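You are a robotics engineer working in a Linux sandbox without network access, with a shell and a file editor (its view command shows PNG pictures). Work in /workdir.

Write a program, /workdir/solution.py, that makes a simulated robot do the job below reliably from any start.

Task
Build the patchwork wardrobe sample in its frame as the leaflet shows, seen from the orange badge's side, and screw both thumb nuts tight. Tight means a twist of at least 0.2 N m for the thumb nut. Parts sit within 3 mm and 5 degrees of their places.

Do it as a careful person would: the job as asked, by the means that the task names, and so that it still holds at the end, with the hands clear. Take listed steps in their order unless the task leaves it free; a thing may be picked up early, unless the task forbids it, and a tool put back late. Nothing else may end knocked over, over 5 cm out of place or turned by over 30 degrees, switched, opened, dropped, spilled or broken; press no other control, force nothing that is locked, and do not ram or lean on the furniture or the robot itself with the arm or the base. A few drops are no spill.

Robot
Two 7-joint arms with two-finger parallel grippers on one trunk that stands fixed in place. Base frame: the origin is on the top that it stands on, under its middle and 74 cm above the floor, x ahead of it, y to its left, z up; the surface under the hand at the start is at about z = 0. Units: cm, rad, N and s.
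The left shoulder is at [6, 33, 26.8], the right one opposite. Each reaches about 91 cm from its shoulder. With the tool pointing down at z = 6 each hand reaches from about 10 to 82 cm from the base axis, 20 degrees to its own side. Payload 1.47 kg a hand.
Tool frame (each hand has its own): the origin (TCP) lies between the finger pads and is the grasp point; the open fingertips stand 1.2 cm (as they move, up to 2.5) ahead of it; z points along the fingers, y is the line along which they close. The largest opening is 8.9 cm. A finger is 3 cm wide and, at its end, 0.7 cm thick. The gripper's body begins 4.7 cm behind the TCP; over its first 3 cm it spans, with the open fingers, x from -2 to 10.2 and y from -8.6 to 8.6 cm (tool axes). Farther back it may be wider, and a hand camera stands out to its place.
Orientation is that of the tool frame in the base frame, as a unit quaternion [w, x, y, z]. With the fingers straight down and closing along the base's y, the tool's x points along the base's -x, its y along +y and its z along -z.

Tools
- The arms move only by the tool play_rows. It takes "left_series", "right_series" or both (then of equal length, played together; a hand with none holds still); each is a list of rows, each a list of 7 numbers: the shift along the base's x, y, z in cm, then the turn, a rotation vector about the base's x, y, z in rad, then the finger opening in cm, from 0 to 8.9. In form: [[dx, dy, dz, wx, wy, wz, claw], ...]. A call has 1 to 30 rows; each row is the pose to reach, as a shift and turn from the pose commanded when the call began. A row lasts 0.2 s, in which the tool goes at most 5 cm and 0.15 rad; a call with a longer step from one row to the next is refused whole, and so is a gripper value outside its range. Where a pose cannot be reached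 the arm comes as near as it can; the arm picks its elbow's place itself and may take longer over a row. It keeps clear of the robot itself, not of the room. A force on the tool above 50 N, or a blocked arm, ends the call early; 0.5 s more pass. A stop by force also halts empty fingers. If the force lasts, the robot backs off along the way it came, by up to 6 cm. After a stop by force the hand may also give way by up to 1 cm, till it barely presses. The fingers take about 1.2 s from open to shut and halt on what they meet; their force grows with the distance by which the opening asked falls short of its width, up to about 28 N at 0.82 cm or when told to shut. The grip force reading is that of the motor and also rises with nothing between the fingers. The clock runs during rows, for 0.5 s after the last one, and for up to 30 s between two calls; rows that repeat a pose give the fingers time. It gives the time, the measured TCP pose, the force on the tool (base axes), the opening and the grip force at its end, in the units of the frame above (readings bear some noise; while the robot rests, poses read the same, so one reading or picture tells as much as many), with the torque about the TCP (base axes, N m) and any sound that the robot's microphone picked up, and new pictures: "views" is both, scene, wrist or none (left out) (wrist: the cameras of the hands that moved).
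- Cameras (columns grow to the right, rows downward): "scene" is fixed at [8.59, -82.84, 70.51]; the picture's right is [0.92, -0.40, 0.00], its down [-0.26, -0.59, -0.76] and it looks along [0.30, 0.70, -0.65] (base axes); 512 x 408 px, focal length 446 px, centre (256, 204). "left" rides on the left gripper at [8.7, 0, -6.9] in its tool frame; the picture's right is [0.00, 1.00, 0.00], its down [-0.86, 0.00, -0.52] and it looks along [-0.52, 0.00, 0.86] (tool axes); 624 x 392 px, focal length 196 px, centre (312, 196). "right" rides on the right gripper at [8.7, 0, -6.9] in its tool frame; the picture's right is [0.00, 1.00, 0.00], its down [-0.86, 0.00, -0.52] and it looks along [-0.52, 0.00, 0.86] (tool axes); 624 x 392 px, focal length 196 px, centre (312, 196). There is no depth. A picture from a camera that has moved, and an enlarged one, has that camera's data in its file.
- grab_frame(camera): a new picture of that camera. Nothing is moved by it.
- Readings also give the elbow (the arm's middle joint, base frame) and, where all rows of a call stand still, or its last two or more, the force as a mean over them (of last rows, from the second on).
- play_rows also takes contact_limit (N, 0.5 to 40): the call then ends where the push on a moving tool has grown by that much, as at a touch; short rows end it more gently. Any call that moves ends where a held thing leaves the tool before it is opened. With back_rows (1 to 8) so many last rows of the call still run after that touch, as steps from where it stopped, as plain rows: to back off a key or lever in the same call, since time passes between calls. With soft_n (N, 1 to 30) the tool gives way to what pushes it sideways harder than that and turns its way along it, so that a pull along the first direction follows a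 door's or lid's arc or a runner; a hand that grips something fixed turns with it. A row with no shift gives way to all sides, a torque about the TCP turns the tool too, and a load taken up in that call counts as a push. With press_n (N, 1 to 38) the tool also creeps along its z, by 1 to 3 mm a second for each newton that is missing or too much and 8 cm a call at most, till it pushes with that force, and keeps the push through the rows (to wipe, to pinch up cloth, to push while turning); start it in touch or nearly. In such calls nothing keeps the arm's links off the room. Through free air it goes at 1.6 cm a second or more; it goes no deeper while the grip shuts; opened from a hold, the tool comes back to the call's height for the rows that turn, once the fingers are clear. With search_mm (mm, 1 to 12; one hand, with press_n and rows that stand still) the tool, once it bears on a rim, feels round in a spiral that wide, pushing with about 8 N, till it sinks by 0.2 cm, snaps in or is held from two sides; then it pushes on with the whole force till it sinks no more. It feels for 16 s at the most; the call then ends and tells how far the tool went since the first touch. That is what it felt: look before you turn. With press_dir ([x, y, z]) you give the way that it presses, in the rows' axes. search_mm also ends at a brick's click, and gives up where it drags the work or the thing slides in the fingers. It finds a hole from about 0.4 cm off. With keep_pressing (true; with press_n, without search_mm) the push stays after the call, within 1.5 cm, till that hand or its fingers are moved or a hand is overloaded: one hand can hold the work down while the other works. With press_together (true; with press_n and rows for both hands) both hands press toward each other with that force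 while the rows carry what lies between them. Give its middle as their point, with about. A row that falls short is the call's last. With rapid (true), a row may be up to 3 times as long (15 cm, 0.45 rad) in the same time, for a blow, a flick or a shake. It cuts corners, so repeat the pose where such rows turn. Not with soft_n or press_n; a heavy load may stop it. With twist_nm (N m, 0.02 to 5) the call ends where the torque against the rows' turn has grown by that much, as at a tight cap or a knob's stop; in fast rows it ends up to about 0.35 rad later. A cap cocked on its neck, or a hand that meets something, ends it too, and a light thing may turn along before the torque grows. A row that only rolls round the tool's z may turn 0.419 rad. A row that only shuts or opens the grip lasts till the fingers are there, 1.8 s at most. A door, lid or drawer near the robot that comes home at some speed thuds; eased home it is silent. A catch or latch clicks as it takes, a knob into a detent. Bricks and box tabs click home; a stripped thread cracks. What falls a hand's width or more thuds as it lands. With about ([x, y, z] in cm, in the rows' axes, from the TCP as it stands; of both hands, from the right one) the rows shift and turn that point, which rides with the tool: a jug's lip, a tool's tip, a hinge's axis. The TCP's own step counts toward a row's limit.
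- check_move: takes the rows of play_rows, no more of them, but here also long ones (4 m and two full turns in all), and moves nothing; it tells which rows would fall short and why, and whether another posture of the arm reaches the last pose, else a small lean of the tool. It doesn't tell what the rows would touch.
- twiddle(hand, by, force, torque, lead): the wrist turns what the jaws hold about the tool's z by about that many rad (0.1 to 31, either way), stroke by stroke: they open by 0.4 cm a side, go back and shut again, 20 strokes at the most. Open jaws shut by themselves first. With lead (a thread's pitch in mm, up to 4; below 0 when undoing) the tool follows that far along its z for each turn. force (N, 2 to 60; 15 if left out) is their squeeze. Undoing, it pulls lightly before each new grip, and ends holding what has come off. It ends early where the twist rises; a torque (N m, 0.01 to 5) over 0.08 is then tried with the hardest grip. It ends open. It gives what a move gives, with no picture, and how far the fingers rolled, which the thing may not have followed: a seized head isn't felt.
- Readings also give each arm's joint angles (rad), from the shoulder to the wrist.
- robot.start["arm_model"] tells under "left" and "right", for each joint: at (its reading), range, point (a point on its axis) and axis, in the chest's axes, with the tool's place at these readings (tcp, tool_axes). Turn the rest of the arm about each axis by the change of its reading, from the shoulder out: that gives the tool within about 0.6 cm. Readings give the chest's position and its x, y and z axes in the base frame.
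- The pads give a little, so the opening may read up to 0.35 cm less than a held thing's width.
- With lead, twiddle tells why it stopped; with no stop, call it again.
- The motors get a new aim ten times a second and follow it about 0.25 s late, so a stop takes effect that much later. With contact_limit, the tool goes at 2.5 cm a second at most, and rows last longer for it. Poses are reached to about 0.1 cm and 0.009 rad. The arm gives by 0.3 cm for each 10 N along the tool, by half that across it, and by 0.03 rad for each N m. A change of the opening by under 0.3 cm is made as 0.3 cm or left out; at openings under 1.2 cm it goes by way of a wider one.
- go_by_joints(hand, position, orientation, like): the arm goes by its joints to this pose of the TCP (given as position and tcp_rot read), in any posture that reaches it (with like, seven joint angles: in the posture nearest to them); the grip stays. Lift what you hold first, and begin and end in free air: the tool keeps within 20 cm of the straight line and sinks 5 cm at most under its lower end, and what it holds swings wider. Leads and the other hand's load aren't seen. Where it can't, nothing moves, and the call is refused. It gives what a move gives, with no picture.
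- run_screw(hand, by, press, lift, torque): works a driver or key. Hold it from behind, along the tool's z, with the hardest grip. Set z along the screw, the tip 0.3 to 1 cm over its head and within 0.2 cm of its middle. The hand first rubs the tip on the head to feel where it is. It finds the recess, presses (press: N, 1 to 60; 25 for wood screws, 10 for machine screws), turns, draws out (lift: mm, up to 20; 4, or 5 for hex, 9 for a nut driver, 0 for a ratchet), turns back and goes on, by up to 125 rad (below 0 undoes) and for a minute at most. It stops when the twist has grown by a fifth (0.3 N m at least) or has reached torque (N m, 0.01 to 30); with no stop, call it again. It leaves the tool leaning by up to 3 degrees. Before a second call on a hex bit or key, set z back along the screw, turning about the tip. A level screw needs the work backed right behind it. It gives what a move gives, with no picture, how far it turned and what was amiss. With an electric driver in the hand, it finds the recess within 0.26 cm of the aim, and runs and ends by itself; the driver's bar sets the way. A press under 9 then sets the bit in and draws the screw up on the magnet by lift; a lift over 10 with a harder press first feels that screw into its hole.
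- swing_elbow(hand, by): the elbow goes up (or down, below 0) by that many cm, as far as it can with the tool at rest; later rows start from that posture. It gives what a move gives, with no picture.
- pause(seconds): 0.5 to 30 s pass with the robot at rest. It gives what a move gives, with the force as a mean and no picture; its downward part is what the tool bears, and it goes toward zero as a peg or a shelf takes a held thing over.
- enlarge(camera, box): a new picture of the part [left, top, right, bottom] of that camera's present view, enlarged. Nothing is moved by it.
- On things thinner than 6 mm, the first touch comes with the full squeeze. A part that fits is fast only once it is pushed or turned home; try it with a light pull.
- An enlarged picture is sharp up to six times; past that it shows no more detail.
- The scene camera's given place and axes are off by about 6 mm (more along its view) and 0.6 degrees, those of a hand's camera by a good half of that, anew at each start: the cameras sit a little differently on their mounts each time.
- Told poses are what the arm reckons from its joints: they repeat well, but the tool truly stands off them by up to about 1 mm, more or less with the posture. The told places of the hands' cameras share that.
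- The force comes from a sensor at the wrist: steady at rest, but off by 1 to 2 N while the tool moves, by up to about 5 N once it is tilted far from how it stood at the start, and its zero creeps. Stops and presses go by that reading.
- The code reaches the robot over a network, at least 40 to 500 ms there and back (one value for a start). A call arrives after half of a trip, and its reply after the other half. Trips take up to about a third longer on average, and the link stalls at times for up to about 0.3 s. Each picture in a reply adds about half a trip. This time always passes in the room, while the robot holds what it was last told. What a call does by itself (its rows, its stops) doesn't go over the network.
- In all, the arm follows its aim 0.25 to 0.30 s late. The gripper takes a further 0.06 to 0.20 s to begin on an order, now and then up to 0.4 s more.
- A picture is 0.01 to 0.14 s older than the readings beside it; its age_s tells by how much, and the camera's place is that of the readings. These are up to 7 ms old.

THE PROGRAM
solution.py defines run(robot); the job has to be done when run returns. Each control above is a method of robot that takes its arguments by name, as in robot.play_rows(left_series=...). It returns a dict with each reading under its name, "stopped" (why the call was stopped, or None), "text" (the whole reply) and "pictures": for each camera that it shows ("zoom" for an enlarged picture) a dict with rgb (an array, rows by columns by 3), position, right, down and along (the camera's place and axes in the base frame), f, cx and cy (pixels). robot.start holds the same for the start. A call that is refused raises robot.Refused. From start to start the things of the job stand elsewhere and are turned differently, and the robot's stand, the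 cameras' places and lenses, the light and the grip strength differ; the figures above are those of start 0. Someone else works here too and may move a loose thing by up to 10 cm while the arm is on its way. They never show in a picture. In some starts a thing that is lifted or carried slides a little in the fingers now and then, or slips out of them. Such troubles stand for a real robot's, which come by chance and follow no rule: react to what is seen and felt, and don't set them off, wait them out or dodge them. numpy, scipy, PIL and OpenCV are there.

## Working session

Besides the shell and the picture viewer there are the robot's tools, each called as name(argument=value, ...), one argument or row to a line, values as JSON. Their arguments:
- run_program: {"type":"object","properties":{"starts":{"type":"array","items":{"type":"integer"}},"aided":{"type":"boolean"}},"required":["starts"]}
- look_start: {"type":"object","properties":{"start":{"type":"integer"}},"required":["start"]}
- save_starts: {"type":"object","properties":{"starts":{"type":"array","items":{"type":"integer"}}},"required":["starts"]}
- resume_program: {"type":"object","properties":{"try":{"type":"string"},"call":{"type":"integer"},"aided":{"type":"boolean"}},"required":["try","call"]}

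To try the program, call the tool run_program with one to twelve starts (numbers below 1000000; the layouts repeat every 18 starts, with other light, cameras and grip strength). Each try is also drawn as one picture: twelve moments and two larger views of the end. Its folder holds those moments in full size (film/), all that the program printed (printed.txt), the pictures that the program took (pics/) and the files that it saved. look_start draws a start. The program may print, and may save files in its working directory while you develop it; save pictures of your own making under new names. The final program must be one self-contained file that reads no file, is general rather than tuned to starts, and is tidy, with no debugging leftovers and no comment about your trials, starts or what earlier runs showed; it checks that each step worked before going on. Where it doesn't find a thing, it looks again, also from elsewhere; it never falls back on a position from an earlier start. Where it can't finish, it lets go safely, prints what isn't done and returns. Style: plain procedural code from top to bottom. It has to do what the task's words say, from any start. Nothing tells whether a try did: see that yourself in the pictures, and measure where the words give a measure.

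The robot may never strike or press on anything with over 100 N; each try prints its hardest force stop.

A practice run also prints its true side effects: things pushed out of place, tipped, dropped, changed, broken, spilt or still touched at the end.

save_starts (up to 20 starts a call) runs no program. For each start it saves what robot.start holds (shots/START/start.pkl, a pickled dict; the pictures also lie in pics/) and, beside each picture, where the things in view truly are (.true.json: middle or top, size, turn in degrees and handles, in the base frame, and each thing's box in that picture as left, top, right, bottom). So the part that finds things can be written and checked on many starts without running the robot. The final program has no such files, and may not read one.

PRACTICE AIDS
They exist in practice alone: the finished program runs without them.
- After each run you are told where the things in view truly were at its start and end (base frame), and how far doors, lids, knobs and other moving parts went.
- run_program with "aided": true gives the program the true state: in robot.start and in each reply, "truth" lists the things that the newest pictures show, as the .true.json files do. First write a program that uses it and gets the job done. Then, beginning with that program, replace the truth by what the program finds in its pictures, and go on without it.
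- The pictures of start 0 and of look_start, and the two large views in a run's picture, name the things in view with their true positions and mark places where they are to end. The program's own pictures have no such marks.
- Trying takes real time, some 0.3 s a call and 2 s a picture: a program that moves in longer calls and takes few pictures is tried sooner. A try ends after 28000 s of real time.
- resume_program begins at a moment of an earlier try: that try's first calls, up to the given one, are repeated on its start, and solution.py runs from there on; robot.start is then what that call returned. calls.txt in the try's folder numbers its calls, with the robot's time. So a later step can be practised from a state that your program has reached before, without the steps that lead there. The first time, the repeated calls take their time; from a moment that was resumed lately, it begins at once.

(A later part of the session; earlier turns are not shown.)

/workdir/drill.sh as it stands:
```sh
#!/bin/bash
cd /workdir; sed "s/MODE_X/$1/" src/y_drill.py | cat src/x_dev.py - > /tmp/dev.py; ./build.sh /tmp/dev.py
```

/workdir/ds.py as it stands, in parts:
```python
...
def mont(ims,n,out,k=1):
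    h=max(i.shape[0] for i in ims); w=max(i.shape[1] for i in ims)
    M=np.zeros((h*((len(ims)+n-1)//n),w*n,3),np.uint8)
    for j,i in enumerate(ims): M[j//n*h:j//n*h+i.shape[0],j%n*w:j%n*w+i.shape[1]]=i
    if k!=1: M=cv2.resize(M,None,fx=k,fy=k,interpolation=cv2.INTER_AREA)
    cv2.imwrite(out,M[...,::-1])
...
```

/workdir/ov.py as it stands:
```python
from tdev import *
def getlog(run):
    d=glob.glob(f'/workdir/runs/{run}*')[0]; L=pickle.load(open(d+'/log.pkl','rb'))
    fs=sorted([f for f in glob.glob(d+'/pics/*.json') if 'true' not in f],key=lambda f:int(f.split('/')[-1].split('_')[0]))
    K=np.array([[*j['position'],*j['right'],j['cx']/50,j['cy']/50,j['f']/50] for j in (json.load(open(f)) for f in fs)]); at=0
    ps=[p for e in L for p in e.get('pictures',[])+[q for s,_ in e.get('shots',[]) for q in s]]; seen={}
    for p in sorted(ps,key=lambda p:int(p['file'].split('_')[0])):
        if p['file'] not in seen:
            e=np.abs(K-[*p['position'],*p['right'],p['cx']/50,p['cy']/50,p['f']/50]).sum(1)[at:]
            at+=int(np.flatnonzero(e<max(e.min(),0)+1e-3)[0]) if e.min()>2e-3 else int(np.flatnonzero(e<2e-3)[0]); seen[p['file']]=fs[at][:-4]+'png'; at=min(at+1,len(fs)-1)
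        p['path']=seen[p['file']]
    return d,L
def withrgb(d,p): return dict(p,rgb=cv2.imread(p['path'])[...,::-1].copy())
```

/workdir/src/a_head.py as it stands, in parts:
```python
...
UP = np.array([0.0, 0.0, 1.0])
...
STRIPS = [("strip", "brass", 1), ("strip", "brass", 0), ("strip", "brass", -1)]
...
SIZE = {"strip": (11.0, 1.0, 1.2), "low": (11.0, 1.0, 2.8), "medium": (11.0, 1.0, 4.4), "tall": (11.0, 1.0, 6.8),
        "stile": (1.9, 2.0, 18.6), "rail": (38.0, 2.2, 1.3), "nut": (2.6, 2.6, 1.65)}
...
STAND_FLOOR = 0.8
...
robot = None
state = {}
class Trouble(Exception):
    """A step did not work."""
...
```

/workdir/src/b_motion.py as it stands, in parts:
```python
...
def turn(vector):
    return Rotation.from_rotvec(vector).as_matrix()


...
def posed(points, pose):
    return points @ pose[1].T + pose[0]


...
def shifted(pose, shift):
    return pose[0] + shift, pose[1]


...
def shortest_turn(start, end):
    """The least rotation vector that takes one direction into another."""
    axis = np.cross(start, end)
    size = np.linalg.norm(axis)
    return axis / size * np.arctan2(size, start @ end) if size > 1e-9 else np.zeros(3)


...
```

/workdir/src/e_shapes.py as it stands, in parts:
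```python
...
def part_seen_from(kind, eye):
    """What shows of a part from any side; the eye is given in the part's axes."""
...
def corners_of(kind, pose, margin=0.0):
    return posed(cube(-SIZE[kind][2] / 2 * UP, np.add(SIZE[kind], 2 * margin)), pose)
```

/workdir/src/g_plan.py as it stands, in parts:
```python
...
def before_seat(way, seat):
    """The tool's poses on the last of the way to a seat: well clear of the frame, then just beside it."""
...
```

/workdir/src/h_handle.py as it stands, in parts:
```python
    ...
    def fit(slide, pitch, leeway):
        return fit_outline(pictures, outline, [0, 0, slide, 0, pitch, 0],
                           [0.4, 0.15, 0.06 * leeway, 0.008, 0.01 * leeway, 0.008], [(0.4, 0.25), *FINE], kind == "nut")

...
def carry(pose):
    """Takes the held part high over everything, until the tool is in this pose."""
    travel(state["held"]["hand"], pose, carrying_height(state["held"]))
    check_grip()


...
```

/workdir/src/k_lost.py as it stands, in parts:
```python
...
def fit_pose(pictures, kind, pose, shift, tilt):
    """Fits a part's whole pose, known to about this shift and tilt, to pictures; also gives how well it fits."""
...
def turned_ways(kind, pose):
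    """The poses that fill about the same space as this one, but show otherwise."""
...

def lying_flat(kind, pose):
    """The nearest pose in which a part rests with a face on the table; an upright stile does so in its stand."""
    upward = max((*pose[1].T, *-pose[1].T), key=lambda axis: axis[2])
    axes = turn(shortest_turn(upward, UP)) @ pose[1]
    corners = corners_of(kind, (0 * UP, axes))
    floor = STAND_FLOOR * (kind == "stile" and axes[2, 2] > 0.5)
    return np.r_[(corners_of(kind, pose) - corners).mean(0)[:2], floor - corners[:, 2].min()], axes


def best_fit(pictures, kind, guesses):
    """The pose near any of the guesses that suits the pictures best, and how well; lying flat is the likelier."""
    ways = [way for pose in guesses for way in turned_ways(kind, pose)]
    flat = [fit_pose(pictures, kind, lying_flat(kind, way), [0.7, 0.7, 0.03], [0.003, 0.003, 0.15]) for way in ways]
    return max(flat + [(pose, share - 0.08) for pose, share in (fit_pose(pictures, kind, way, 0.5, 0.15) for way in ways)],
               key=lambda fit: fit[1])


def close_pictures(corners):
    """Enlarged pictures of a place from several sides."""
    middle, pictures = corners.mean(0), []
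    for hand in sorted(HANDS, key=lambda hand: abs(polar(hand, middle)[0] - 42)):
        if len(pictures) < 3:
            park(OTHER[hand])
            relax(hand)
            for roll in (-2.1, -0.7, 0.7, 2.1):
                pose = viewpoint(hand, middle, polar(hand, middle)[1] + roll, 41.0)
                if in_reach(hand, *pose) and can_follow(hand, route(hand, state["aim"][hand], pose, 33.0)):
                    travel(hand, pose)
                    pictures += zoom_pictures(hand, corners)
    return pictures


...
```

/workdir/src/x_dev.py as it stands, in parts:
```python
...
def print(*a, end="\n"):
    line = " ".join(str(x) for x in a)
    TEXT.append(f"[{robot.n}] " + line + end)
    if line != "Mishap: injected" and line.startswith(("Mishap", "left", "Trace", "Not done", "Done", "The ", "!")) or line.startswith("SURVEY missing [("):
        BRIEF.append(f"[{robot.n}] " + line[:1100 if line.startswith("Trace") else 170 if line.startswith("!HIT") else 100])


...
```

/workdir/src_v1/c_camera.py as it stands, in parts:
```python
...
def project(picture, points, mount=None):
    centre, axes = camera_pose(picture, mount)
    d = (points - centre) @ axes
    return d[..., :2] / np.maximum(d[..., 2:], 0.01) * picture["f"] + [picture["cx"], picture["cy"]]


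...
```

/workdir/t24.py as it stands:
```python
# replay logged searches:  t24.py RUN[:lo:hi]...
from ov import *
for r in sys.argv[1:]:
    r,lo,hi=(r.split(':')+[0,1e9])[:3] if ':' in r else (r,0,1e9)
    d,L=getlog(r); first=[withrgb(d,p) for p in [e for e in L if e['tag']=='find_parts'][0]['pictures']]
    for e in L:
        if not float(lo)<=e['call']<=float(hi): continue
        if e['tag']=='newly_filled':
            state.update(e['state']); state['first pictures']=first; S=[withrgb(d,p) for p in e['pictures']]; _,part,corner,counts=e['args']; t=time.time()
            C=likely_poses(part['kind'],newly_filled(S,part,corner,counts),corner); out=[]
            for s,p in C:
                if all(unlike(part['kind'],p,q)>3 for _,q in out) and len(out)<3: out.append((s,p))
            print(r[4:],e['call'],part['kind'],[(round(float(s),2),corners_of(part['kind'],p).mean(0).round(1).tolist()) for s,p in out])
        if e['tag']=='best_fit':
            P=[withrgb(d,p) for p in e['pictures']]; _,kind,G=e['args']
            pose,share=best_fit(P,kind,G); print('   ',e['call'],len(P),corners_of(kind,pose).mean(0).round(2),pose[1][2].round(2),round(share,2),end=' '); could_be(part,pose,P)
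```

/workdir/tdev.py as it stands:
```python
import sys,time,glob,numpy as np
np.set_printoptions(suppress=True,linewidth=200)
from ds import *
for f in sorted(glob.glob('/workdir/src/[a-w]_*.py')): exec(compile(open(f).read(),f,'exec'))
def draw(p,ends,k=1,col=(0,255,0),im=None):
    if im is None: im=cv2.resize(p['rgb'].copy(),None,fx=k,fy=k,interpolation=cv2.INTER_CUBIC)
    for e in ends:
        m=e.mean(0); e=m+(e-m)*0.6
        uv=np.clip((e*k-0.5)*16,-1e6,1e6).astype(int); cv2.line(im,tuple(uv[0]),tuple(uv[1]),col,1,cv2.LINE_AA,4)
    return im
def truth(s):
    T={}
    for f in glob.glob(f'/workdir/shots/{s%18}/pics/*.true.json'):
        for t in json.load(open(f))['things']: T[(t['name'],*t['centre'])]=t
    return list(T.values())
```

View /tmp/a.png

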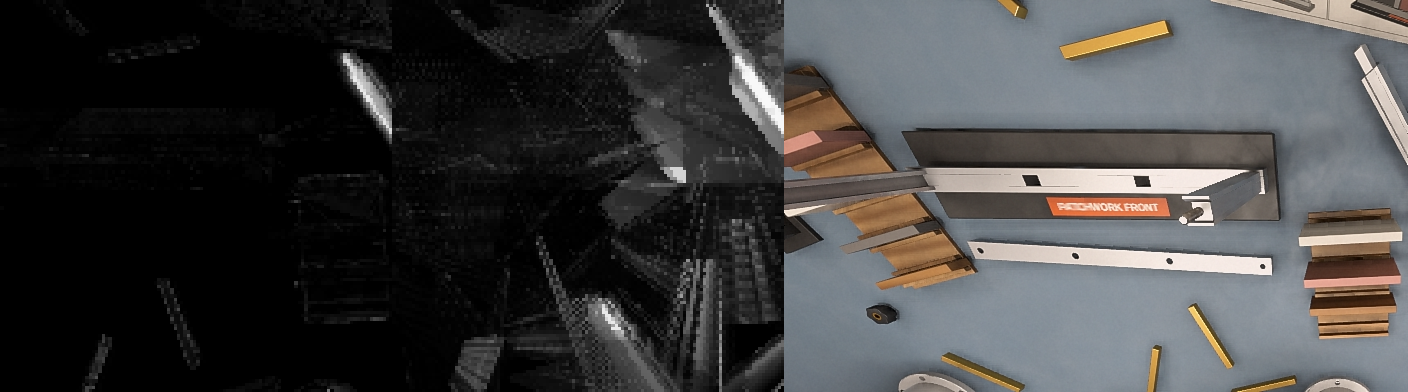

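```bash
cd /workdir; time python3 t24.py 026_start78 026_start72
```

```text
start78 167 stile [(0.37, [45.4, -38.0, 9.2]), (0.37, [46.7, -37.2, 9.3]), (0.35, [45.6, -38.2, 8.6])]
    180 4 [ 45.6  -38.85  10.17] [ 0. -0.  1.] 0.3   like [0.99 1.   1.   0.98] 12.5
    193 4 [ 48.59 -36.35  10.12] [-0.01  0.    1.  ] 0.33   like [0.98 1.   1.   0.83] 10.6
    206 4 [ 46.02 -38.57  10.11] [0.   0.01 1.  ] 0.29   like [0.99 1.   1.   0.98] 12.3
start78 206 stile [(0.61, [44.1, -40.1, 1.3])]
start72 175 stile [(0.54, [26.8, -4.8, 2.3]), (0.5, [25.5, -6.9, 1.5])]
    188 4 [26.91 -4.44  1.05] [-0. -1.  0.] 0.45   like [0.92 0.99 0.92 1.  ] 5.7
    201 4 [25.48 -6.38  1.03] [-1.  0.  0.] 0.34   like [0.91 0.98 0.92 1.  ] 7.3
start72 201 stile [(0.54, [26.8, -4.8, 2.3]), (0.5, [25.5, -6.9, 1.4])]
real	1m20.144s
user	1m17.262s
sys	0m5.183s
```

View /workdir/runs/026_start72/film.png

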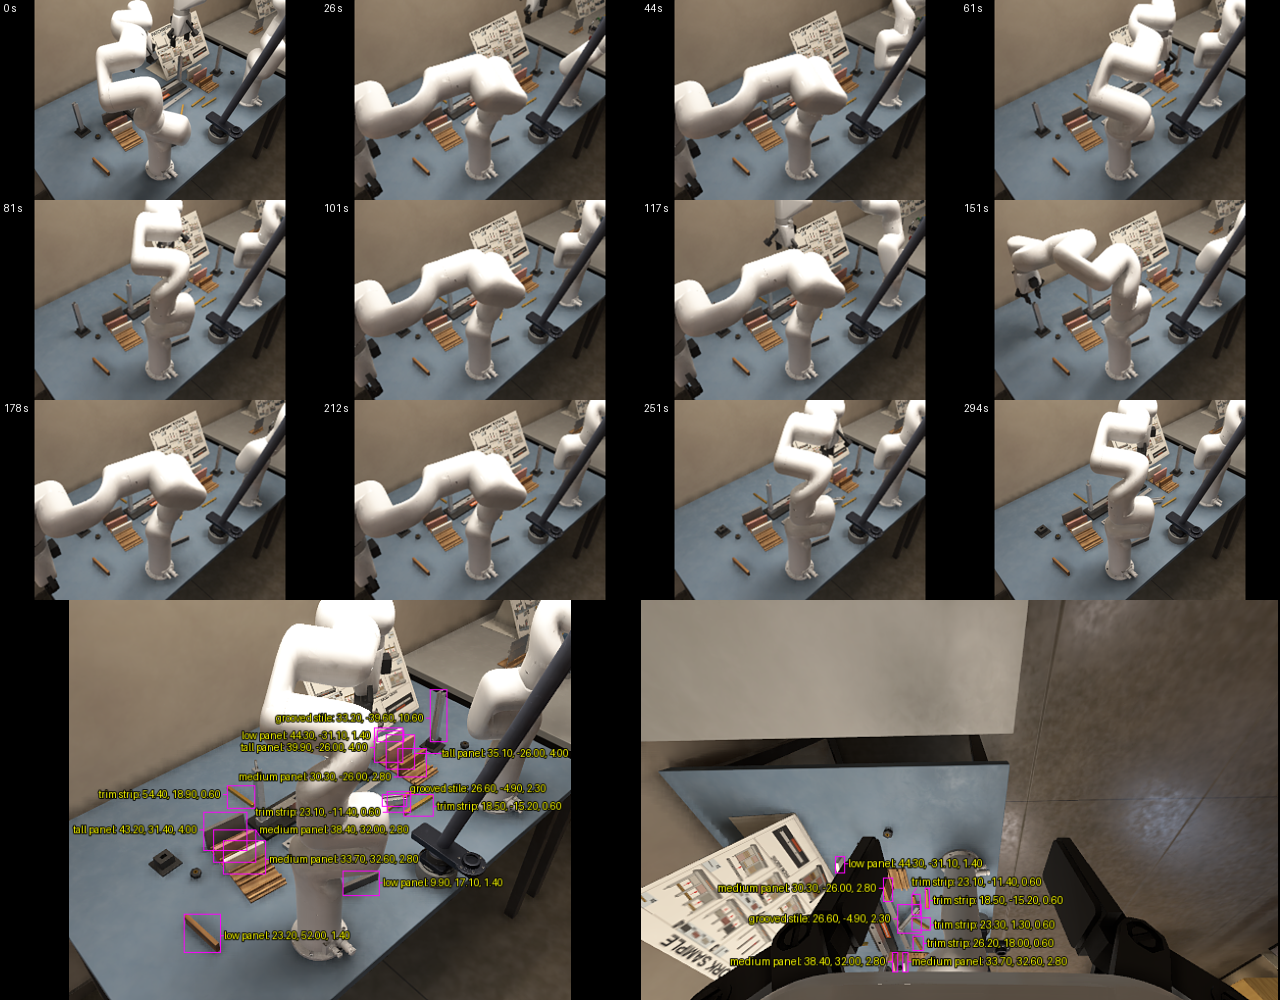

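```bash
cd /workdir; cat > t27.py <<'E'
# t27.py RUN CALL : overlay of best_fit
from ov import *
d,L=getlog(sys.argv[1]); e=[e for e in L if e['tag']=='best_fit' and e['call']==int(sys.argv[2])][0]
state.update(e['state']); P=[withrgb(d,p) for p in e['pictures']]; _,kind,G=e['args']
for g in G[:3]:
  for w in turned_ways(kind,g):
    pose,share=fit_pose(P,kind,w,0.5,0.15); print(corners_of(kind,pose).mean(0).round(2),pose[1][:,2].round(2),pose[1][2].round(2),round(share,2))
pose,share=best_fit(P,kind,G); print('best',corners_of(kind,pose).mean(0).round(2),pose[1][:,2].round(2),pose[1][2].round(2),round(share,2))
ims=[draw(p,project(p,posed(part_seen_from(kind,(p['position']-pose[0])@pose[1]),pose))) for p in P]
mont(ims,2,'/tmp/a.png',1)
E
python3 t27.py 026_start72 188
```

```text
[27.02 -4.57  1.9 ] [-0.53 -0.85 -0.04] [-0.82  0.57 -0.04] 0.52
[27.11 -4.69  1.64] [0.53 0.84 0.09] [0.76 0.64 0.09] 0.38
[27.34 -5.02  2.37] [0.54 0.84 0.09] [-0.71  0.7   0.09] 0.42
[27.28 -4.77  1.99] [-0.54 -0.84 -0.07] [-0.64 -0.77 -0.07] 0.43
[26.97 -4.6   1.65] [0.53 0.84 0.13] [0.82 0.55 0.13] 0.4
[27.12 -4.7   2.13] [-0.54 -0.83 -0.12] [-0.78  0.61 -0.12] 0.42
[27.12 -4.75  2.35] [-0.54 -0.84 -0.11] [-0.53 -0.84 -0.11] 0.4
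[27.19 -5.06  2.02] [0.54 0.83 0.15] [-0.65  0.74  0.15] 0.35
[27.24 -4.9   1.92] [0.54 0.83 0.12] [ 0.59 -0.8   0.12] 0.39
[27.1  -4.6   1.76] [-0.54 -0.84 -0.06] [-0.49 -0.87 -0.06] 0.47
[27.01 -4.51  1.72] [-0.54 -0.84 -0.09] [ 0.84 -0.54 -0.09] 0.47
[26.86 -4.74  1.81] [0.55 0.83 0.11] [0.83 0.55 0.11] 0.4
best [26.91 -4.44  1.05] [-0.54 -0.84  0.  ] [-0. -1.  0.] 0.45
```

View /tmp/a.png

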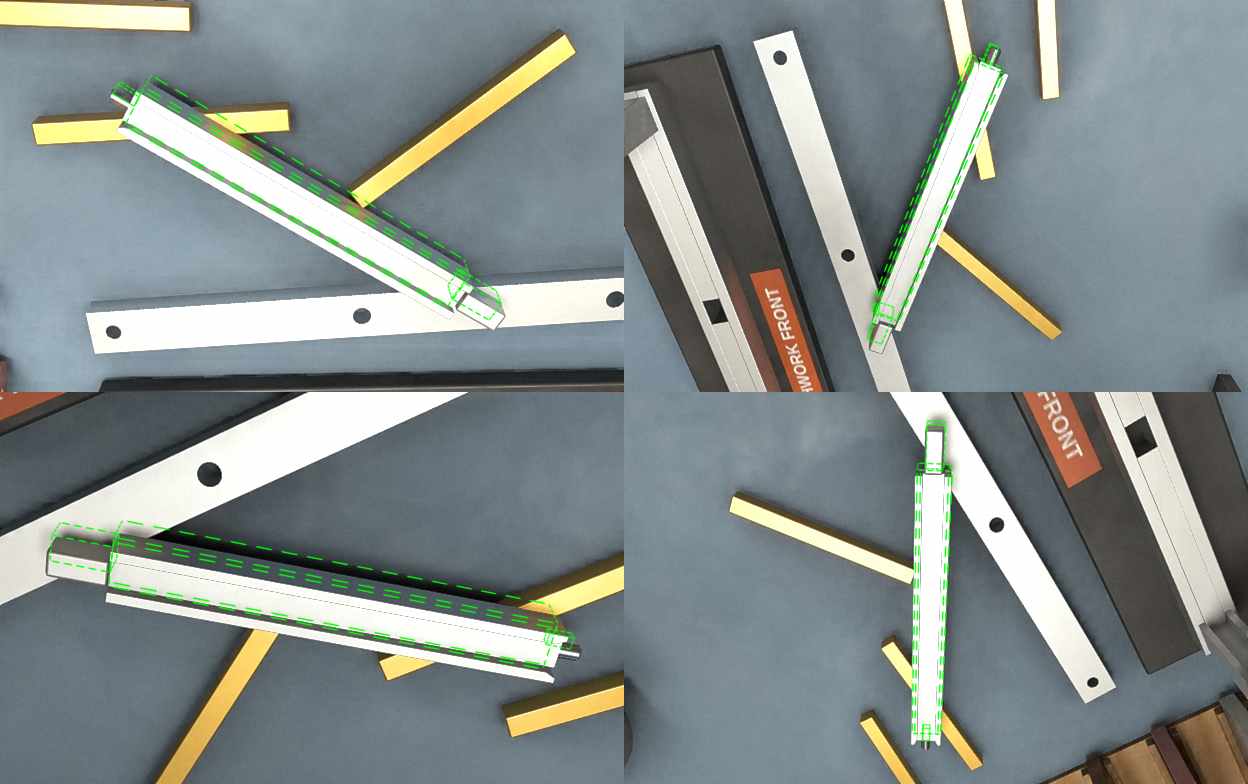

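```bash
cd /workdir; for d in runs/019* runs/02[0-4]*; do f=$d/dev.txt; [ -f $f ] && echo "$d $(grep -c PLAN $f) plans" && grep -h "Mishap" $f | grep -v "not where\|out of the" | cut -c1-150 | head -7; done 2>/dev/null | head -90
```

```text
runs/019_start36 2 plans
Mishap: the top of an upright is not seen where it belongs
Mishap: no part for the next step was found in reach
Mishap: no part for the next step was found in reach
Mishap: no part for the next step was found in reach
runs/019_start37 12 plans
Mishap: the left hand did not get to [ 33. -12.  29.]: stopped in row 26 (left hand): the held thing left the tool; the commanded pose is now the meas
Mishap: the right hand did not get to [17.  9. 14.]: the arm fell short
Mishap: the right hand did not get to [17.  9. 14.]: the arm fell short
runs/019_start38 25 plans
runs/019_start41 25 plans
Mishap: the tall stuck on its way down
Mishap: the left hand did not get to [ 17. -25.  13.]: the arm fell short
Mishap: the nut is not in the fingers
runs/020_start37 1 plans
Mishap: the left hand did not get to [ 33. -12.  27.]: stopped in row 26 (left hand): the held thing left the tool; the commanded pose is now the meas
runs/021_start45 2 plans
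runs/021_start47 2 plans
runs/021_start49 3 plans
runs/021_start54 2 plans
runs/022_start57 14 plans
[316] Mishap: the strip is not in its seat
[431] Mishap: the strip is not in its seat
[514] Mishap: the strip stuck on its way down
[547] Mishap: the strip stuck on its way down
[582] Mishap: the strip stuck on its way down
[616] Mishap: the strip stuck on its way down
runs/022_start60 13 plans
[264] Mishap: the strip is not in its seat
[352] Mishap: the strip stuck on its way down
[384] Mishap: the strip stuck on its way down
[446] Mishap: the strip stuck on its way down
[486] Mishap: the strip stuck on its way down
[528] Mishap: the strip stuck on its way down
runs/022_start61 13 plans
[260] Mishap: the strip is not in its seat
[345] Mishap: the left hand did not get to [ 30. -10.  28.]: stopped in row 1 (left hand): the held thing left the tool; the commanded pose is now the
[436] Mishap: the strip is not seen clearly in the hand
[629] Mishap: the strip stuck on its way down
[658] Mishap: the strip stuck on its way down
runs/023_start57 24 plans
runs/023_start61 27 plans
[686] Mishap: the strip did not come up: stopped in row 7 (right hand): the held thing left the tool; the commanded pose is now the measured one
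[774] Mishap: the left hand did not get to [38.  2. 38.]: stopped in row 12 (left hand): the held thing left the tool; the commanded pose is now the m
[956] Mishap: the low did not come up: stopped in row 5 (right hand): the held thing left the tool; the commanded pose is now the measured one
[1105] Mishap: there is no room to put the tall down
runs/023_start63 25 plans
[411] Mishap: the left hand did not get to [48.  1. 13.]: stopped in row 10 (left hand): the held thing left the tool; the commanded pose is now the m
[752] Mishap: the right hand did not get to [ 20. -12.  33.]: stopped in row 8 (right hand): the held thing left the tool; the commanded pose is now t
[815] Mishap: the left hand did not get to [48. -5. 34.]: stopped in row 15 (left hand): the force on the tool passed its limit at 50 N (the readings 
[817] Mishap: no part for the next step was found
[877] Mishap: no part for the next step was found
[937] Mishap: no part for the next step was found
runs/023_start64 24 plans
[206] Mishap: the fingers met something on their way to the medium
runs/024_start63 21 plans
[366] Mishap: the strip did not come up: stopped in row 7 (left hand): the held thing left the tool; the commanded pose is now the measured one
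[481] Mishap: the strip did not come up: stopped in row 7 (left hand): the held thing left the tool; the commanded pose is now the measured one
[710] Mishap: the fingers met something on their way to the strip
[803] Mishap: the fingers met something on their way to the strip
[897] Mishap: the fingers met something on their way to the strip
[990] Mishap: the fingers met something on their way to the strip
[1087] Mishap: the fingers met something on their way to the strip
runs/024_start65 23 plans
runs/024_start67 119 plans
runs/024_start69 26 plans
[229] Mishap: the hand met something on its way to the medium
runs/024_start70 25 plans
[572] Mishap: the tall stuck on its way down
```

```bash
cd /workdir; grep -v CANNOT runs/026_start73/dev.txt | tail -42 | cut -c1-170; grep -v CANNOT runs/026_start76/dev.txt | sed -n '/INJECT rail/,/out of the/p' | cut -c1-170
```

```text
[267]   down 0.03 [-0.01  0.04] [0.3, -0.2, 0.1] None
[269] !INJECT rail [27. -2.  8.]
[269] Mishap: injected
[288] ELBOW right 4 [0.278, -0.867, 0.56, 2.143, 0.426, 1.763, -0.548] [289] 1 [0.785, -0.698, 0.316, 2.166, 0.202, 1.648, -0.253] None [ 0.   -0.01  0.  ]
[344] ! SEARCH rail [27.2 -2.2  0.7] [-0.  0. -1.] 0.81
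[344]   like [0.97 1.   0.96 0.99] 2.9
[347] PLAN ('rail', 'metal', 0) right [27.2 -2.2  1.4] 1.6 set_in 509.3
[351] PART rail [-0.1  -0.1  -0.07 -0.  ] [1.] table
[353] PART rail [-0.   -0.03  0.02 -0.  ] [1.] table
[355]   down 0.05 [-0.02  0.03] [0.4, 0.8, -0.4] None
[362] HELD rail [ 0.021  0.05   0.043  0.    -0.    -0.   ] 0.96 0.96
[363] FRAME [-0.01 -0.03] 0.97
[367]   feel 0 0.02 [0.4, 0.6, -2.5] True
[370] RELAX right [0.225, -0.178, 0.52, 1.651, 0.091, 1.644, -0.079] [371] [0.747, -0.152, 0.068, 1.653, 0.012, 1.639, -0.009] None
[373] PLAN ('nut', 'black', -1) right [ 38.2 -29.5   1.6] 1.3 set_in 553.3
[376] PART nut [ 0.05 -0.05  0.01 -0.  ] [1.] table
[378] PART nut [ 0.01 -0.02  0.    0.  ] [1.] table
[380]   down 0.09 [-0.02  0.02] [0.5, 0.8, -0.2] None
[387] HELD nut [-0.026 -0.016 -0.016  0.     0.001 -0.   ] 1.0 1.0
[388] FRAME [-0.09 -0.01] 1.0
[392]   feel 0 0.05 [0.8, 0.6, 0.2] True
[396]   twiddle None [ 35.48 -18.87  24.98] [']]', 'fingers', 'rolled:', '19.199', 'strokes:', '7']
[397]   twiddle None [ 35.47 -18.91  24.74] [']]', 'fingers', 'rolled:', '15.708', 'strokes:', '6']
[398]   twiddle the twist at the wrist rose to the torque asked for [ 35.49 -18.9   24.67] ['e', 'wrist', 'rose', 'to', 'the', 'torque', 'asked', 'for']
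[401] PLAN ('nut', 'black', 1) left [17.8 44.5  1.6] 1.5 put_down 760.2
[404] PART nut [ 0.06  0.14 -0.   -0.  ] [1.] table
[406] PART nut [ 0.01 -0.02 -0.    0.  ] [1.] table
[408]   down 0.06 [0.01 0.02] [0.6, 0.4, -0.1] None
[412] ELBOW left 5 [-0.01, -0.838, 0.724, 2.225, 0.511, 1.604, 1.328] [413] 1 [0.503, -0.616, 0.433, 2.253, 0.243, 1.464, 1.621] None [-0.02  0.03 -0.04]
[416]   down 0.07 [ 0.04 -0.01] [0.9, 0.1, 0.7] stopped in row 15 (left hand): the force on the tool changed by as muc
[420] PLAN ('nut', 'black', 1) left [20.   4.   1.6] 0.8 set_in 796.2
[423] PART nut [ 0.05  0.01  0.01 -0.  ] [1.] table
[425] PART nut [-0.    0.01  0.   -0.  ] [1.] table
[427]   down 0.0 [-0.01 -0.02] [0.9, 0.6, 0.3] None
[434] HELD nut [-0.086 -0.112 -0.017 -0.     0.     0.   ] 1.0 1.0
[435] FRAME [-0.05  0.06] 0.83
[437]   feel 0 0.01 [0.9, -0.1, 0.9] True
[441]   twiddle None [35.54 16.9  25.07] [']]', 'fingers', 'rolled:', '19.722', 'strokes:', '7']
[442]   twiddle None [35.49 16.93 25.01] [']]', 'fingers', 'rolled:', '15.708', 'strokes:', '6']
[443]   twiddle the twist at the wrist rose to the torque asked for [35.46 16.95 25.02] ['e', 'wrist', 'rose', 'to', 'the', 'torque', 'asked', 'for']
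[446] PLAN ('tall', 'dark', 1) left [34.  26.5  7.4] 1.1 set_in 984.9
[446] left: drill done
[266] !INJECT rail [31. -6. 32.]
[266] Mishap: injected
[283] ELBOW right 6 [0.131, -0.937, 0.607, 2.129, 0.497, 1.82, -0.649] [284] 1 [0.756, -0.703, 0.332, 2.164, 0.215, 1.651, -0.272] None [ 0.05 -0.02  0.01]
[339] ! SEARCH rail [38.2 -6.1  2.8] [ 0.09 -0.1  -0.99] 0.45
[352] ! SEARCH rail [37.9 -5.1  3. ] [-0.01 -1.    0.02] 0.6
[352]   like [0.99 1.   1.   1.  ] 0.7
[355] ELBOW right 7 [-0.895, -0.803, 0.895, 2.042, 0.597, 1.656, 1.379] [356] 1 [-0.257, -0.464, 0.562, 2.082, 0.243, 1.464, 1.73] None [-0.01 -0.04 -0.02]
[366] ! SEARCH rail [ 38.5 -11.2   1.1] [-0. -1. -0.] 0.44
[369] ! DRAG rail left [38.3 -5.1  7. ] [-4.  0.  0.] -1.0
[374]   down -0.31 [-0.01 -0.01] [0.6, 0.3, -0.5] stopped in row 12 (left hand): the force on the tool changed by as muc
[446] ! SEARCH rail [38.2 -5.8  2.3] [ 0.   -0.01  1.  ] 0.73
[446]   like [0.93 0.93 0.92 0.91] 0.3
[446] Mishap: the rail lies out of the fingers' reach
```

```bash
cd /workdir; cat > src/y_drill.py <<'E'
# ---- DEV drill: injected drops
RNG, _as_rows, _play, _set_in, _pick_up, FIRED, ARMED, COUNT = None, as_rows, play, set_in, pick_up, [], [], Counter()
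MODE = "MODE_X"
LEAFLET, TIMES = {"stile": (LEAFLET[:1], 2), "rail": ([LEAFLET[6]], 4), "nut": ([LEAFLET[7][:1], LEAFLET[7][1:]], 4),
                  "bars": (LEAFLET[:4], 1), "big": ([LEAFLET[0], LEAFLET[6], LEAFLET[7]], 1)}[MODE][0] + [], \
                 {"stile": 2, "rail": 4, "nut": 4, "bars": 1, "big": 1}[MODE]
ALL = [s for steps in [[("stile", "metal", 1), ("stile", "metal", -1)],
           [("tall", "dark", 1), ("medium", "red", 0), ("medium", "white", -1)], STRIPS,
           [("medium", "brown", 1), ("tall", "white", 0), ("low", "brown", -1)], STRIPS,
           [("low", "white", 1), ("low", "dark", 0), ("tall", "red", -1)],
           [("rail", "metal", 0)], [("nut", "black", 1), ("nut", "black", -1)]] for s in steps]


def steps_left():
    left = list(ALL)
    for step in state["done"]:
        left.remove(step)
    return left


def _due(plan):
    return COUNT[len(state["done"])] < TIMES and not (MODE == "bars" and plan["step"][0] == "stile")


def as_rows(hand, poses):
    rows = _as_rows(hand, poses)
    if ARMED and "play" in [f.name for f in traceback.extract_stack()] and state["held"] and len(rows) > 4:
        ARMED.clear(); COUNT[len(state["done"])] += 1; state["tries"] = 0; state["failed"] = []; state["trying"] = None
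        k = int(RNG.integers(1, len(rows) - 2)); rows = rows[:k + 3]
        for row in rows[k:]: row[6] = state["held"]["width"] + 1.5
        FIRED.append(f"!INJECT {state['held']['part']['kind']} {poses[k][0].round()}")
    return rows


def play(hand, poses, **options):
    for first in range(0, len(poses), 30):
        stopped = _play(hand, poses[first:first + 30], **options)
        if FIRED: print(FIRED.pop()); raise Trouble("injected")
        if stopped: return stopped


def pick_up(plan):
    global RNG
    RNG = RNG or np.random.default_rng(int(robot.start["pictures"]["scene"]["rgb"].sum()))
    ARMED[:] = [1] * (plan["then"].__name__ == "set_in" and _due(plan) and RNG.random() < 0.3)
    _pick_up(plan)


def set_in(plan):
    if _due(plan):
        ARMED[:] = [1]
        carry(before_seat(plan, plan["seat"])[0])
    elif MODE in ("rail", "nut"):
        print("left: drill done"); raise SystemExit
    _set_in(plan)
E
python3 - <<'E'
p='/workdir/src/k_lost.py'; s=open(p).read()
old=s[s.index("def lying_flat"):s.index("def close_pictures")]
new='''def levelled(kind, pose):
    """The nearest pose, with the same middle, in which one of the part's faces is level."""
    upward = max((*pose[1].T, *-pose[1].T), key=lambda axis: axis[2])
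    axes = turn(shortest_turn(upward, UP)) @ pose[1]
    return pose[0] + SIZE[kind][2] / 2 * (axes - pose[1])[:, 2], axes


def lying_flat(kind, pose):
    """The nearest pose in which a part rests with a face on the table; an upright stile does so in its stand."""
    pose = levelled(kind, pose)
    floor = STAND_FLOOR * (kind == "stile" and pose[1][2, 2] > 0.5)
    return shifted(pose, (floor - corners_of(kind, pose)[:, 2].min()) * UP)


def best_fit(pictures, kind, guesses):
    """The pose near any of the guesses that suits the pictures best, and how well; lying flat is the likelier."""
    ways = [way for pose in guesses for way in turned_ways(kind, pose)]
    flat = [fit_pose(pictures, kind, lying_flat(kind, way), [0.7, 0.7, 0.03], [0.003, 0.003, 0.15]) for way in ways]
    free = [fit_pose(pictures, kind, way, 0.5, 0.15) for way in ways]
    free += [fit_pose(pictures, kind, levelled(kind, way), 0.6, 0.05) for way in ways]
    free += [fit_pose(pictures, kind, shifted(pose, rise * UP), 0.4, 0.08) for rise in (-0.4, 0, 0.4)
             for pose, _ in sorted(free, key=lambda fit: -fit[1])[:3]]
    return max(flat + [(pose, share - 0.08) for pose, share in free], key=lambda fit: fit[1])


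'''
s=s.replace(old,new); open(p,'w').write(s)
E
time python3 t24.py 026_start72 026_start76; ./drill.sh nut
```

```text
start72 175 stile [(0.54, [26.8, -4.8, 2.3]), (0.5, [25.5, -6.9, 1.5])]
    188 4 [26.82 -4.5   2.29] [ 1.   -0.02 -0.01] 0.55   like [0.96 1.   0.99 1.  ] 5.7
    201 4 [25.63 -6.42  1.92] [ 0.08  1.   -0.  ] 0.36   like [1.   1.   0.98 1.  ] 7.1
start72 201 stile [(0.54, [26.8, -4.8, 2.3]), (0.5, [25.5, -6.9, 1.4])]
start76 167 stile [(0.33, [48.0, -49.1, 9.6]), (0.29, [45.1, -47.8, 8.9]), (0.24, [47.7, -48.0, 9.3])]
    182 4 [ 47.96 -48.97  10.16] [-0. -0.  1.] 0.63   like [0.99 0.99 1.   1.  ] 22.7
    195 4 [ 45.57 -47.47  10.1 ] [-0.    0.01  1.  ] 0.25   like [0.96 1.   1.   0.87] 21.1
start76 326 rail [(0.36, [38.6, -6.3, 3.2]), (0.35, [38.3, -6.1, 2.3]), (0.34, [38.4, -10.9, 3.0])]
    339 4 [37.86 -5.84  3.08] [-0.    1.    0.05] 0.64   like [0.94 1.   0.97 0.87] 0.8
    352 4 [37.87 -5.95  2.97] [ 0. -1. -0.] 0.64   like [0.96 1.   0.96 0.86] 0.7
    366 4 [ 38.29 -10.97   2.31] [ 0.    0.23 -0.97] 0.59   like [1.   0.99 0.99 1.  ] 0.2
start76 433 rail [(0.64, [37.9, -5.6, 2.4]), (0.61, [37.9, -5.9, 3.1]), (0.58, [37.9, -2.1, 2.7])]
    446 4 [38.16 -5.83  2.31] [ 0.    0.01 -1.  ] 0.74   like [0.93 0.93 0.92 0.91] 0.3
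real	2m2.538s
user	2m0.280s
sys	0m3.509s
```

run_program(
  starts=[79,81,85,89],
)

```text
start 79: the program ran to its end; ended at 1334 s after 799 calls; force stops 1, the hardest at 50 N; side effects: pd knob1 is still touched; picture: runs/027_start79/film.png
truly, at the start (base frame, cm): grooved stile middle [51.9, 34.3, 10.6], turned -82.0 degrees; grooved stile middle [38.8, -55.1, 10.6], turned -72.0 degrees; tall panel middle [52.6, 22.5, 4.0], turned -74.0 degrees; medium panel middle [28.5, -40.7, 2.8], turned -92.0 degrees; trim strip middle [22.7, 1.8, 0.6], turned -113.0 degrees; low panel middle [17.1, -28.0, 1.4], turned -83.0 degrees; medium panel middle [48.0, 21.1, 2.8], turned -74.0 degrees; trim strip middle [23.1, -24.1, 0.6], turned -93.0 degrees; tall panel middle [38.1, -41.1, 4.0], turned -92.0 degrees; trim strip middle [54.9, -10.6, 0.6], turned -3.0 degrees; low panel middle [18.6, 37.8, 1.4], turned 177.0 degrees; medium panel middle [43.4, 19.8, 2.8], turned -74.0 degrees; trim strip middle [18.4, -10.4, 0.6], turned -107.0 degrees; low panel middle [34.2, 17.2, 2.0], turned -74.0 degrees; trim strip middle [10.4, 6.1, 0.6], turned 96.0 degrees; tall panel middle [33.3, -40.9, 4.0], turned -92.0 degrees
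truly, at the end (base frame, cm): grooved stile middle [51.9, 34.3, 10.6], turned -82.0 degrees; grooved stile middle [38.8, -55.1, 10.6], turned -72.0 degrees; tall panel middle [52.6, 22.5, 4.0], turned -74.0 degrees; trim strip middle [17.2, 16.8, 0.6], turned -69.0 degrees; medium panel middle [28.5, -40.7, 2.8], turned -92.0 degrees; trim strip middle [22.7, 1.8, 0.6], turned -113.0 degrees; low panel middle [17.1, -28.0, 1.4], turned -83.0 degrees; medium panel middle [48.0, 21.1, 2.8], turned -74.0 degrees; trim strip middle [23.1, -24.1, 0.6], turned -93.0 degrees; tall panel middle [38.1, -41.1, 4.0], turned -92.0 degrees; trim strip middle [54.9, -10.6, 0.6], turned -3.0 degrees; low panel middle [18.6, 37.8, 1.4], turned 177.0 degrees; medium panel middle [43.4, 19.8, 2.8], turned -74.0 degrees; trim strip middle [18.4, -10.4, 0.6], turned -107.0 degrees; low panel middle [34.1, 17.2, 2.0], turned -74.0 degrees; trim strip middle [10.4, 6.1, 0.6], turned 96.0 degrees
[112] !INJECT nut [36. 38. 32.]
[184] ! SEARCH nut [42.  31.   0.8] [ 0. -0.  1.] 0.86
[198] !INJECT nut [42. 31. 22.]
[273] ! SEARCH nut [39.9 26.5  1.2] [-0.  1. -0.] 0.79
[286] !INJECT nut [ 49. -43.  29.]
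[358] ! SEARCH nut [ 51.4 -39.2   1.2] [ 0. -1. -0.] 0.81
[359] ! DRAG nut right [ 51.4 -39.2   5. ] [-5.7 -5.7  0. ] -3.9
[437] ! SEARCH nut [ 50.  -42.1   1.2] [-1.  0. -0.] 0.73
[438] !PLAN ('nut', 'black', 1) right [ 49.3 -41.6   1.2] 1.0 lay_down 708.4
[446] Mishap: the nut is not in the fingers
[447] !HIT ['play', 'play', 'move', 'draw_back', 'run'] right [50.02, -42.0, 4.62] ght hand): the force on the tool passed its limit at 50 N (t [18.0, -35.31, 53.89]
[520] ! SEARCH nut [ 50.  -42.2   1.3] [-0.  1. -0.] 0.81
[521] !PLAN ('nut', 'black', 1) right [ 49.3 -41.8   1.3] 5.1 lay_down 836.2
[529] Mishap: the nut is not in the fingers
[603] ! SEARCH nut [ 50.1 -42.3   1.2] [ 0. -1.  0.] 0.82
[607] !PLAN ('nut', 'black', 1) right [ 49.4 -41.9   1.2] 5.1 lay_down 983.5
[694] ! SEARCH nut [17.   3.6  0.9] [ 0. -0.  1.] 0.85
[709] !INJECT nut [24.  5. 32.]
[786] ! SEARCH nut [29.7  9.9  0.9] [0. 0. 1.] 0.86
[799] left: drill done

start 81: the program ran to its end; ended at 852 s after 536 calls; force stops 0; side effects: pd knob0 is still touched; picture: runs/027_start81/film.png
truly, at the start (base frame, cm): grooved stile middle [35.4, 45.4, 10.6], turned -98.0 degrees; grooved stile middle [24.4, -41.7, 10.6], turned -97.0 degrees; tall panel middle [38.7, 27.5, 4.0], turned -90.0 degrees; trim strip middle [10.7, -2.4, 0.6], turned 102.0 degrees; medium panel middle [19.0, -29.6, 2.8], turned -92.0 degrees; trim strip middle [8.5, -12.0, 0.6], turned -178.0 degrees; low panel middle [15.8, -56.1, 1.4], turned -77.0 degrees; medium panel middle [33.9, 27.5, 2.8], turned -90.0 degrees; trim strip middle [5.5, 12.0, 0.6], turned 84.0 degrees; tall panel middle [28.6, -30.0, 4.0], turned -92.0 degrees; trim strip middle [13.7, 9.2, 0.6], turned -7.0 degrees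; low panel middle [9.3, 25.4, 1.4], turned 4.0 degrees; medium panel middle [29.1, 27.6, 2.8], turned -90.0 degrees; trim strip middle [15.3, -1.9, 0.6], turned -99.0 degrees; low panel middle [19.9, 41.8, 1.4], turned 40.0 degrees; trim strip middle [42.2, 12.6, 0.6], turned -133.0 degrees
truly, at the end (base frame, cm): grooved stile middle [35.4, 45.4, 10.6], turned -98.0 degrees; grooved stile middle [24.4, -41.7, 10.6], turned -97.0 degrees; tall panel middle [38.7, 27.5, 4.0], turned -91.0 degrees; trim strip middle [10.7, -2.4, 0.6], turned 102.0 degrees; medium panel middle [19.0, -29.6, 2.8], turned -92.0 degrees; trim strip middle [8.5, -12.0, 0.6], turned -178.0 degrees; low panel middle [15.8, -56.1, 1.4], turned -77.0 degrees; medium panel middle [33.9, 27.5, 2.8], turned -91.0 degrees; trim strip middle [5.5, 12.0, 0.6], turned 84.0 degrees; tall panel middle [28.6, -30.0, 4.0], turned -92.0 degrees; trim strip middle [13.7, 9.2, 0.6], turned -7.0 degrees; low panel middle [9.3, 25.4, 1.4], turned 4.0 degrees; medium panel middle [29.1, 27.6, 2.8], turned -91.0 degrees; trim strip middle [15.3, -1.9, 0.6], turned -99.0 degrees; low panel middle [19.9, 41.8, 1.4], turned 40.0 degrees; trim strip middle [42.2, 12.6, 0.6], turned -133.0 degrees
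[112] !INJECT nut [36. 16. 32.]
[184] ! SEARCH nut [37.4 16.3  0.9] [-0.  0.  1.] 0.83
[229] !INJECT nut [41.  1. 32.]
[304] ! SEARCH nut [40.9  1.   0.9] [-0. -0.  1.] 0.83
[316] !INJECT nut [28. 10. 32.]
[402] ! SEARCH nut [17.3 20.8  0.8] [-0.  0.  1.] 0.71
[447] !INJECT nut [41.  1. 32.]
[522] ! SEARCH nut [41.4  0.7  0.9] [-0.  0.  1.] 0.82
[536] left: drill done

start 85: the program ran to its end; ended at 2144 s after 1270 calls; force stops 1, the hardest at 50 N; side effects: pd knob1 is still touched; picture: runs/027_start85/film.png
truly, at the start (base frame, cm): grooved stile middle [38.9, 70.4, 10.6], turned -104.0 degrees; grooved stile middle [32.9, -17.1, 10.6], turned -84.0 degrees; tall panel middle [44.5, 53.5, 4.0], turned -93.0 degrees; trim strip middle [23.9, 38.5, 0.6], turned 94.0 degrees; medium panel middle [35.9, -3.8, 2.8], turned -92.0 degrees; trim strip middle [20.0, 25.5, 0.6], turned -133.0 degrees; low panel middle [12.2, 9.3, 1.4], turned -162.0 degrees; medium panel middle [39.7, 53.8, 2.8], turned -93.0 degrees; trim strip middle [14.0, 47.0, 0.6], turned 87.0 degrees; tall panel middle [45.5, -4.1, 4.0], turned -92.0 degrees; trim strip middle [52.8, 23.1, 0.6], turned 105.0 degrees; low panel middle [56.0, 47.7, 1.4], turned 110.0 degrees; medium panel middle [34.9, 54.1, 2.8], turned -93.0 degrees; trim strip middle [56.9, 8.9, 0.6], turned -169.0 degrees; low panel middle [9.8, 66.6, 1.4], turned 72.0 degrees; trim strip middle [16.6, -1.9, 0.6], turned -177.0 degrees
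truly, at the end (base frame, cm): grooved stile middle [38.9, 70.4, 10.6], turned -104.0 degrees; tall panel middle [44.5, 53.5, 4.0], turned -93.0 degrees; trim strip middle [23.9, 38.5, 0.6], turned 94.0 degrees; medium panel middle [35.9, -3.8, 2.8], turned -92.0 degrees; trim strip middle [20.0, 25.5, 0.6], turned -133.0 degrees; low panel middle [12.2, 9.3, 1.4], turned -162.0 degrees; medium panel middle [39.7, 53.8, 2.8], turned -93.0 degrees; trim strip middle [14.0, 47.0, 0.6], turned 87.0 degrees; tall panel middle [45.5, -4.1, 4.0], turned -92.0 degrees; trim strip middle [52.8, 23.1, 0.6], turned 105.0 degrees; low panel middle [56.0, 47.7, 1.4], turned 110.0 degrees; medium panel middle [34.9, 54.1, 2.8], turned -93.0 degrees; trim strip middle [56.9, 8.9, 0.6], turned -169.0 degrees; low panel middle [9.8, 66.6, 1.4], turned 72.0 degrees; trim strip middle [16.6, -1.9, 0.6], turned -177.0 degrees; tall panel middle [40.7, -4.0, 4.0], turned -92.0 degrees
[107] !INJECT nut [ 40. -18.   5.]
[182] ! SEARCH nut [ 40.1 -18.    0.8] [-0.  0.  1.] 0.86
[197] !INJECT nut [49. 11. 32.]
[270] ! SEARCH nut [24.3 17.3  0.8] [-0.  0. -1.] 0.57
[311] !INJECT nut [34. 18. 32.]
[385] ! SEARCH nut [36.4 15.8  2.6] [ 0.05 -0.03 -1.  ] 0.52
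[386] !PLAN ('nut', 'black', 1) left [24.3 17.3  0. ] 1.6 lay_down 615.3
[473] ! SEARCH nut [27.4  6.6  0.8] [-0. -0.  1.] 0.86
[489] !INJECT nut [28.  7.  8.]
[564] ! SEARCH nut [27.  11.8  0.9] [ 0. -0. -1.] 0.56
[569] !PLAN ('nut', 'black', 1) left [36.4 15.8  1.8] 5.2 lay_down 973.0
[575] Mishap: the hand met something on its way to the nut
[640] !PLAN ('nut', 'black', 1) right [36.9 15.4  1.4] 6.3 lay_down 1070.8
[649] Mishap: the nut is not in the fingers
[724] ! SEARCH nut [34.4 21.9  1.3] [-1. -0. -0.] 0.78
[725] !PLAN ('nut', 'black', 1) left [27.  11.8  0.1] 2.8 lay_down 1194.8
[812] ! SEARCH nut [25.8  4.9  1.2] [-1.  0. -0.] 0.67
[815] !PLAN ('nut', 'black', 1) left [25.2  4.3  1.2] 2.5 put_down 1385.6
[841] Mishap: the nut is not where it was seen
[915] ! SEARCH nut [ 21.6 -11.    1.3] [ 0.  1. -0.] 0.77
[916] !PLAN ('nut', 'black', 1) left [35.2 21.7  1.3] 6.6 lay_down 1544.0
[921] Mishap: the nut is not where it was seen
[994] ! SEARCH nut [34.4 21.9  1.3] [-0. -1. -0.] 0.75
[996] !PLAN ('nut', 'black', 1) left [ 21.  -11.6   1.3] 0.6 lay_down 1665.0
[1005] !HIT ['play', 'play', 'set_claw', 'pick_up', 'pick_up'] left [21.65, -11.4, 5.07] ft hand): the force on the tool passed its limit at 50 N (th [14.3, 21.7, 53.09]
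[1005] Mishap: the nut is not in the fingers
[1078] ! SEARCH nut [ 21.6 -11.2   1.3] [ 0.  1. -0.] 0.71
[1083] !PLAN ('nut', 'black', 1) right [35.2 21.7  1.3] 6.9 lay_down 1824.8
[1089] Mishap: the nut is not where it was seen
[1162] ! SEARCH nut [34.4 21.9  1.3] [ 0.  1. -0.] 0.76
[1168] !PLAN ('nut', 'black', 1) left [ 21.  -11.8   1.3] 1.3 lay_down 1942.6
[1256] ! SEARCH nut [26.8  6.   0.8] [-0. -0.  1.] 0.83
[1270] left: drill done

start 89: the program ran to its end; ended at 2206 s after 1233 calls; force stops 0; side effects: pd knob0 is still touched; picture: runs/027_start89/film.png
truly, at the start (base frame, cm): grooved stile middle [35.4, 53.7, 10.6], turned -62.0 degrees; grooved stile middle [41.1, -31.8, 10.6], turned -128.0 degrees; tall panel middle [38.3, 38.8, 4.0], turned -96.0 degrees; trim strip middle [18.5, 29.0, 0.6], turned 180.0 degrees; medium panel middle [31.0, -18.8, 2.8], turned -98.0 degrees; trim strip middle [6.1, -15.1, 0.6], turned 31.0 degrees; low panel middle [26.2, -18.2, 2.0], turned -98.0 degrees; medium panel middle [33.6, 39.3, 2.8], turned -96.0 degrees; trim strip middle [12.6, -8.7, 0.6], turned 179.0 degrees; tall panel middle [40.5, -20.1, 4.0], turned -98.0 degrees; trim strip middle [12.2, 11.6, 0.6], turned -34.0 degrees; low panel middle [21.4, 17.4, 1.4], turned -75.0 degrees; medium panel middle [28.8, 39.9, 2.8], turned -96.0 degrees; trim strip middle [56.2, 4.9, 0.6], turned 16.0 degrees; low panel middle [50.3, 36.1, 1.4], turned -134.0 degrees; trim strip middle [50.0, 14.6, 0.6], turned 107.0 degrees
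truly, at the end (base frame, cm): grooved stile middle [35.4, 53.7, 10.6], turned -62.0 degrees; grooved stile middle [41.1, -31.8, 10.6], turned -128.0 degrees; tall panel middle [38.3, 38.8, 4.0], turned -96.0 degrees; trim strip middle [18.5, 29.0, 0.6], turned 180.0 degrees; medium panel middle [31.0, -18.8, 2.8], turned -98.0 degrees; trim strip middle [6.1, -15.1, 0.6], turned 31.0 degrees; low panel middle [26.2, -18.2, 2.0], turned -98.0 degrees; medium panel middle [33.6, 39.3, 2.8], turned -96.0 degrees; trim strip middle [12.6, -8.7, 0.6], turned 179.0 degrees; tall panel middle [40.5, -20.1, 4.0], turned -98.0 degrees; trim strip middle [12.2, 11.6, 0.6], turned -34.0 degrees; low panel middle [21.4, 17.4, 1.4], turned -75.0 degrees; medium panel middle [28.8, 39.9, 2.8], turned -96.0 degrees; trim strip middle [56.1, 5.0, 0.6], turned 14.0 degrees; low panel middle [50.3, 36.2, 1.4], turned -134.0 degrees; trim strip middle [50.0, 14.6, 0.6], turned 107.0 degrees
[115] !INJECT nut [50. 25. 19.]
[187] ! SEARCH nut [45.8 38.1  1.2] [-1.  0. -0.] 0.76
[225] !INJECT nut [17. -1.  6.]
[301] ! SEARCH nut [22.3 -1.   0.9] [ 0.  0. -1.] 0.59
[305] !PLAN ('nut', 'black', 1) left [45.7 38.9  1.2] 1.3 lay_down 507.9
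[393] ! SEARCH nut [15.1 -1.   0.9] [-0.  0.  1.] 0.92
[404] !INJECT nut [15. -1.  6.]
[483] ! SEARCH nut [12.9  3.1  0.9] [-0. -0. -1.] 0.59
[487] !PLAN ('nut', 'black', 1) right [22.3 -1.   0.1] 2.9 lay_down 832.3
[501] Mishap: the way down to the table is blocked
[582] ! SEARCH nut [49.8 -4.1  1.3] [ 1. -0. -0.] 0.75
[585] !PLAN ('nut', 'black', 1) left [12.9  3.1  0.1] 1.9 lay_down 1020.8
[675] ! SEARCH nut [20.2 -0.6  1.2] [ 1. -0. -0.] 0.83
[678] !PLAN ('nut', 'black', 1) right [50.4 -4.6  1.3] 0.6 lay_down 1195.0
[687] Mishap: the nut is not in the fingers
[760] ! SEARCH nut [49.9 -3.9  1.2] [ 0. -1. -0.] 0.8
[764] !PLAN ('nut', 'black', 1) left [19.3 -0.7  1.2] 1.2 lay_down 1345.0
[853] ! SEARCH nut [14.7 -1.   0.9] [ 0. -0.  1.] 0.89
[864] !INJECT nut [15. -1.  6.]
[942] ! SEARCH nut [13.7 -0.6  0.7] [-0.17  0.05  0.98] 0.42
[942] The nut was not found again.
[945] !PLAN ('nut', 'black', 1) right [50.5 -4.5  1.2] 0.3 lay_down 1676.3
[954] Mishap: the nut is not in the fingers
[1027] ! SEARCH nut [53.1  1.7  1.3] [-1. -0. -0.] 0.77
[1028] !PLAN ('nut', 'black', 1) left [53.2  2.5  1.3] 2.6 lay_down 1798.2
[1117] ! SEARCH nut [14.1 -0.9  1.2] [ 0.86 -0.14  0.48] 0.5
[1118] !PLAN ('nut', 'black', 1) left [13.5 -0.5  1.6] 2.4 put_down 1959.4
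[1142] Mishap: the nut is not where it was seen
[1217] ! SEARCH nut [56.8 -2.   0.8] [0. 0. 1.] 0.86
[1233] left: drill done
```

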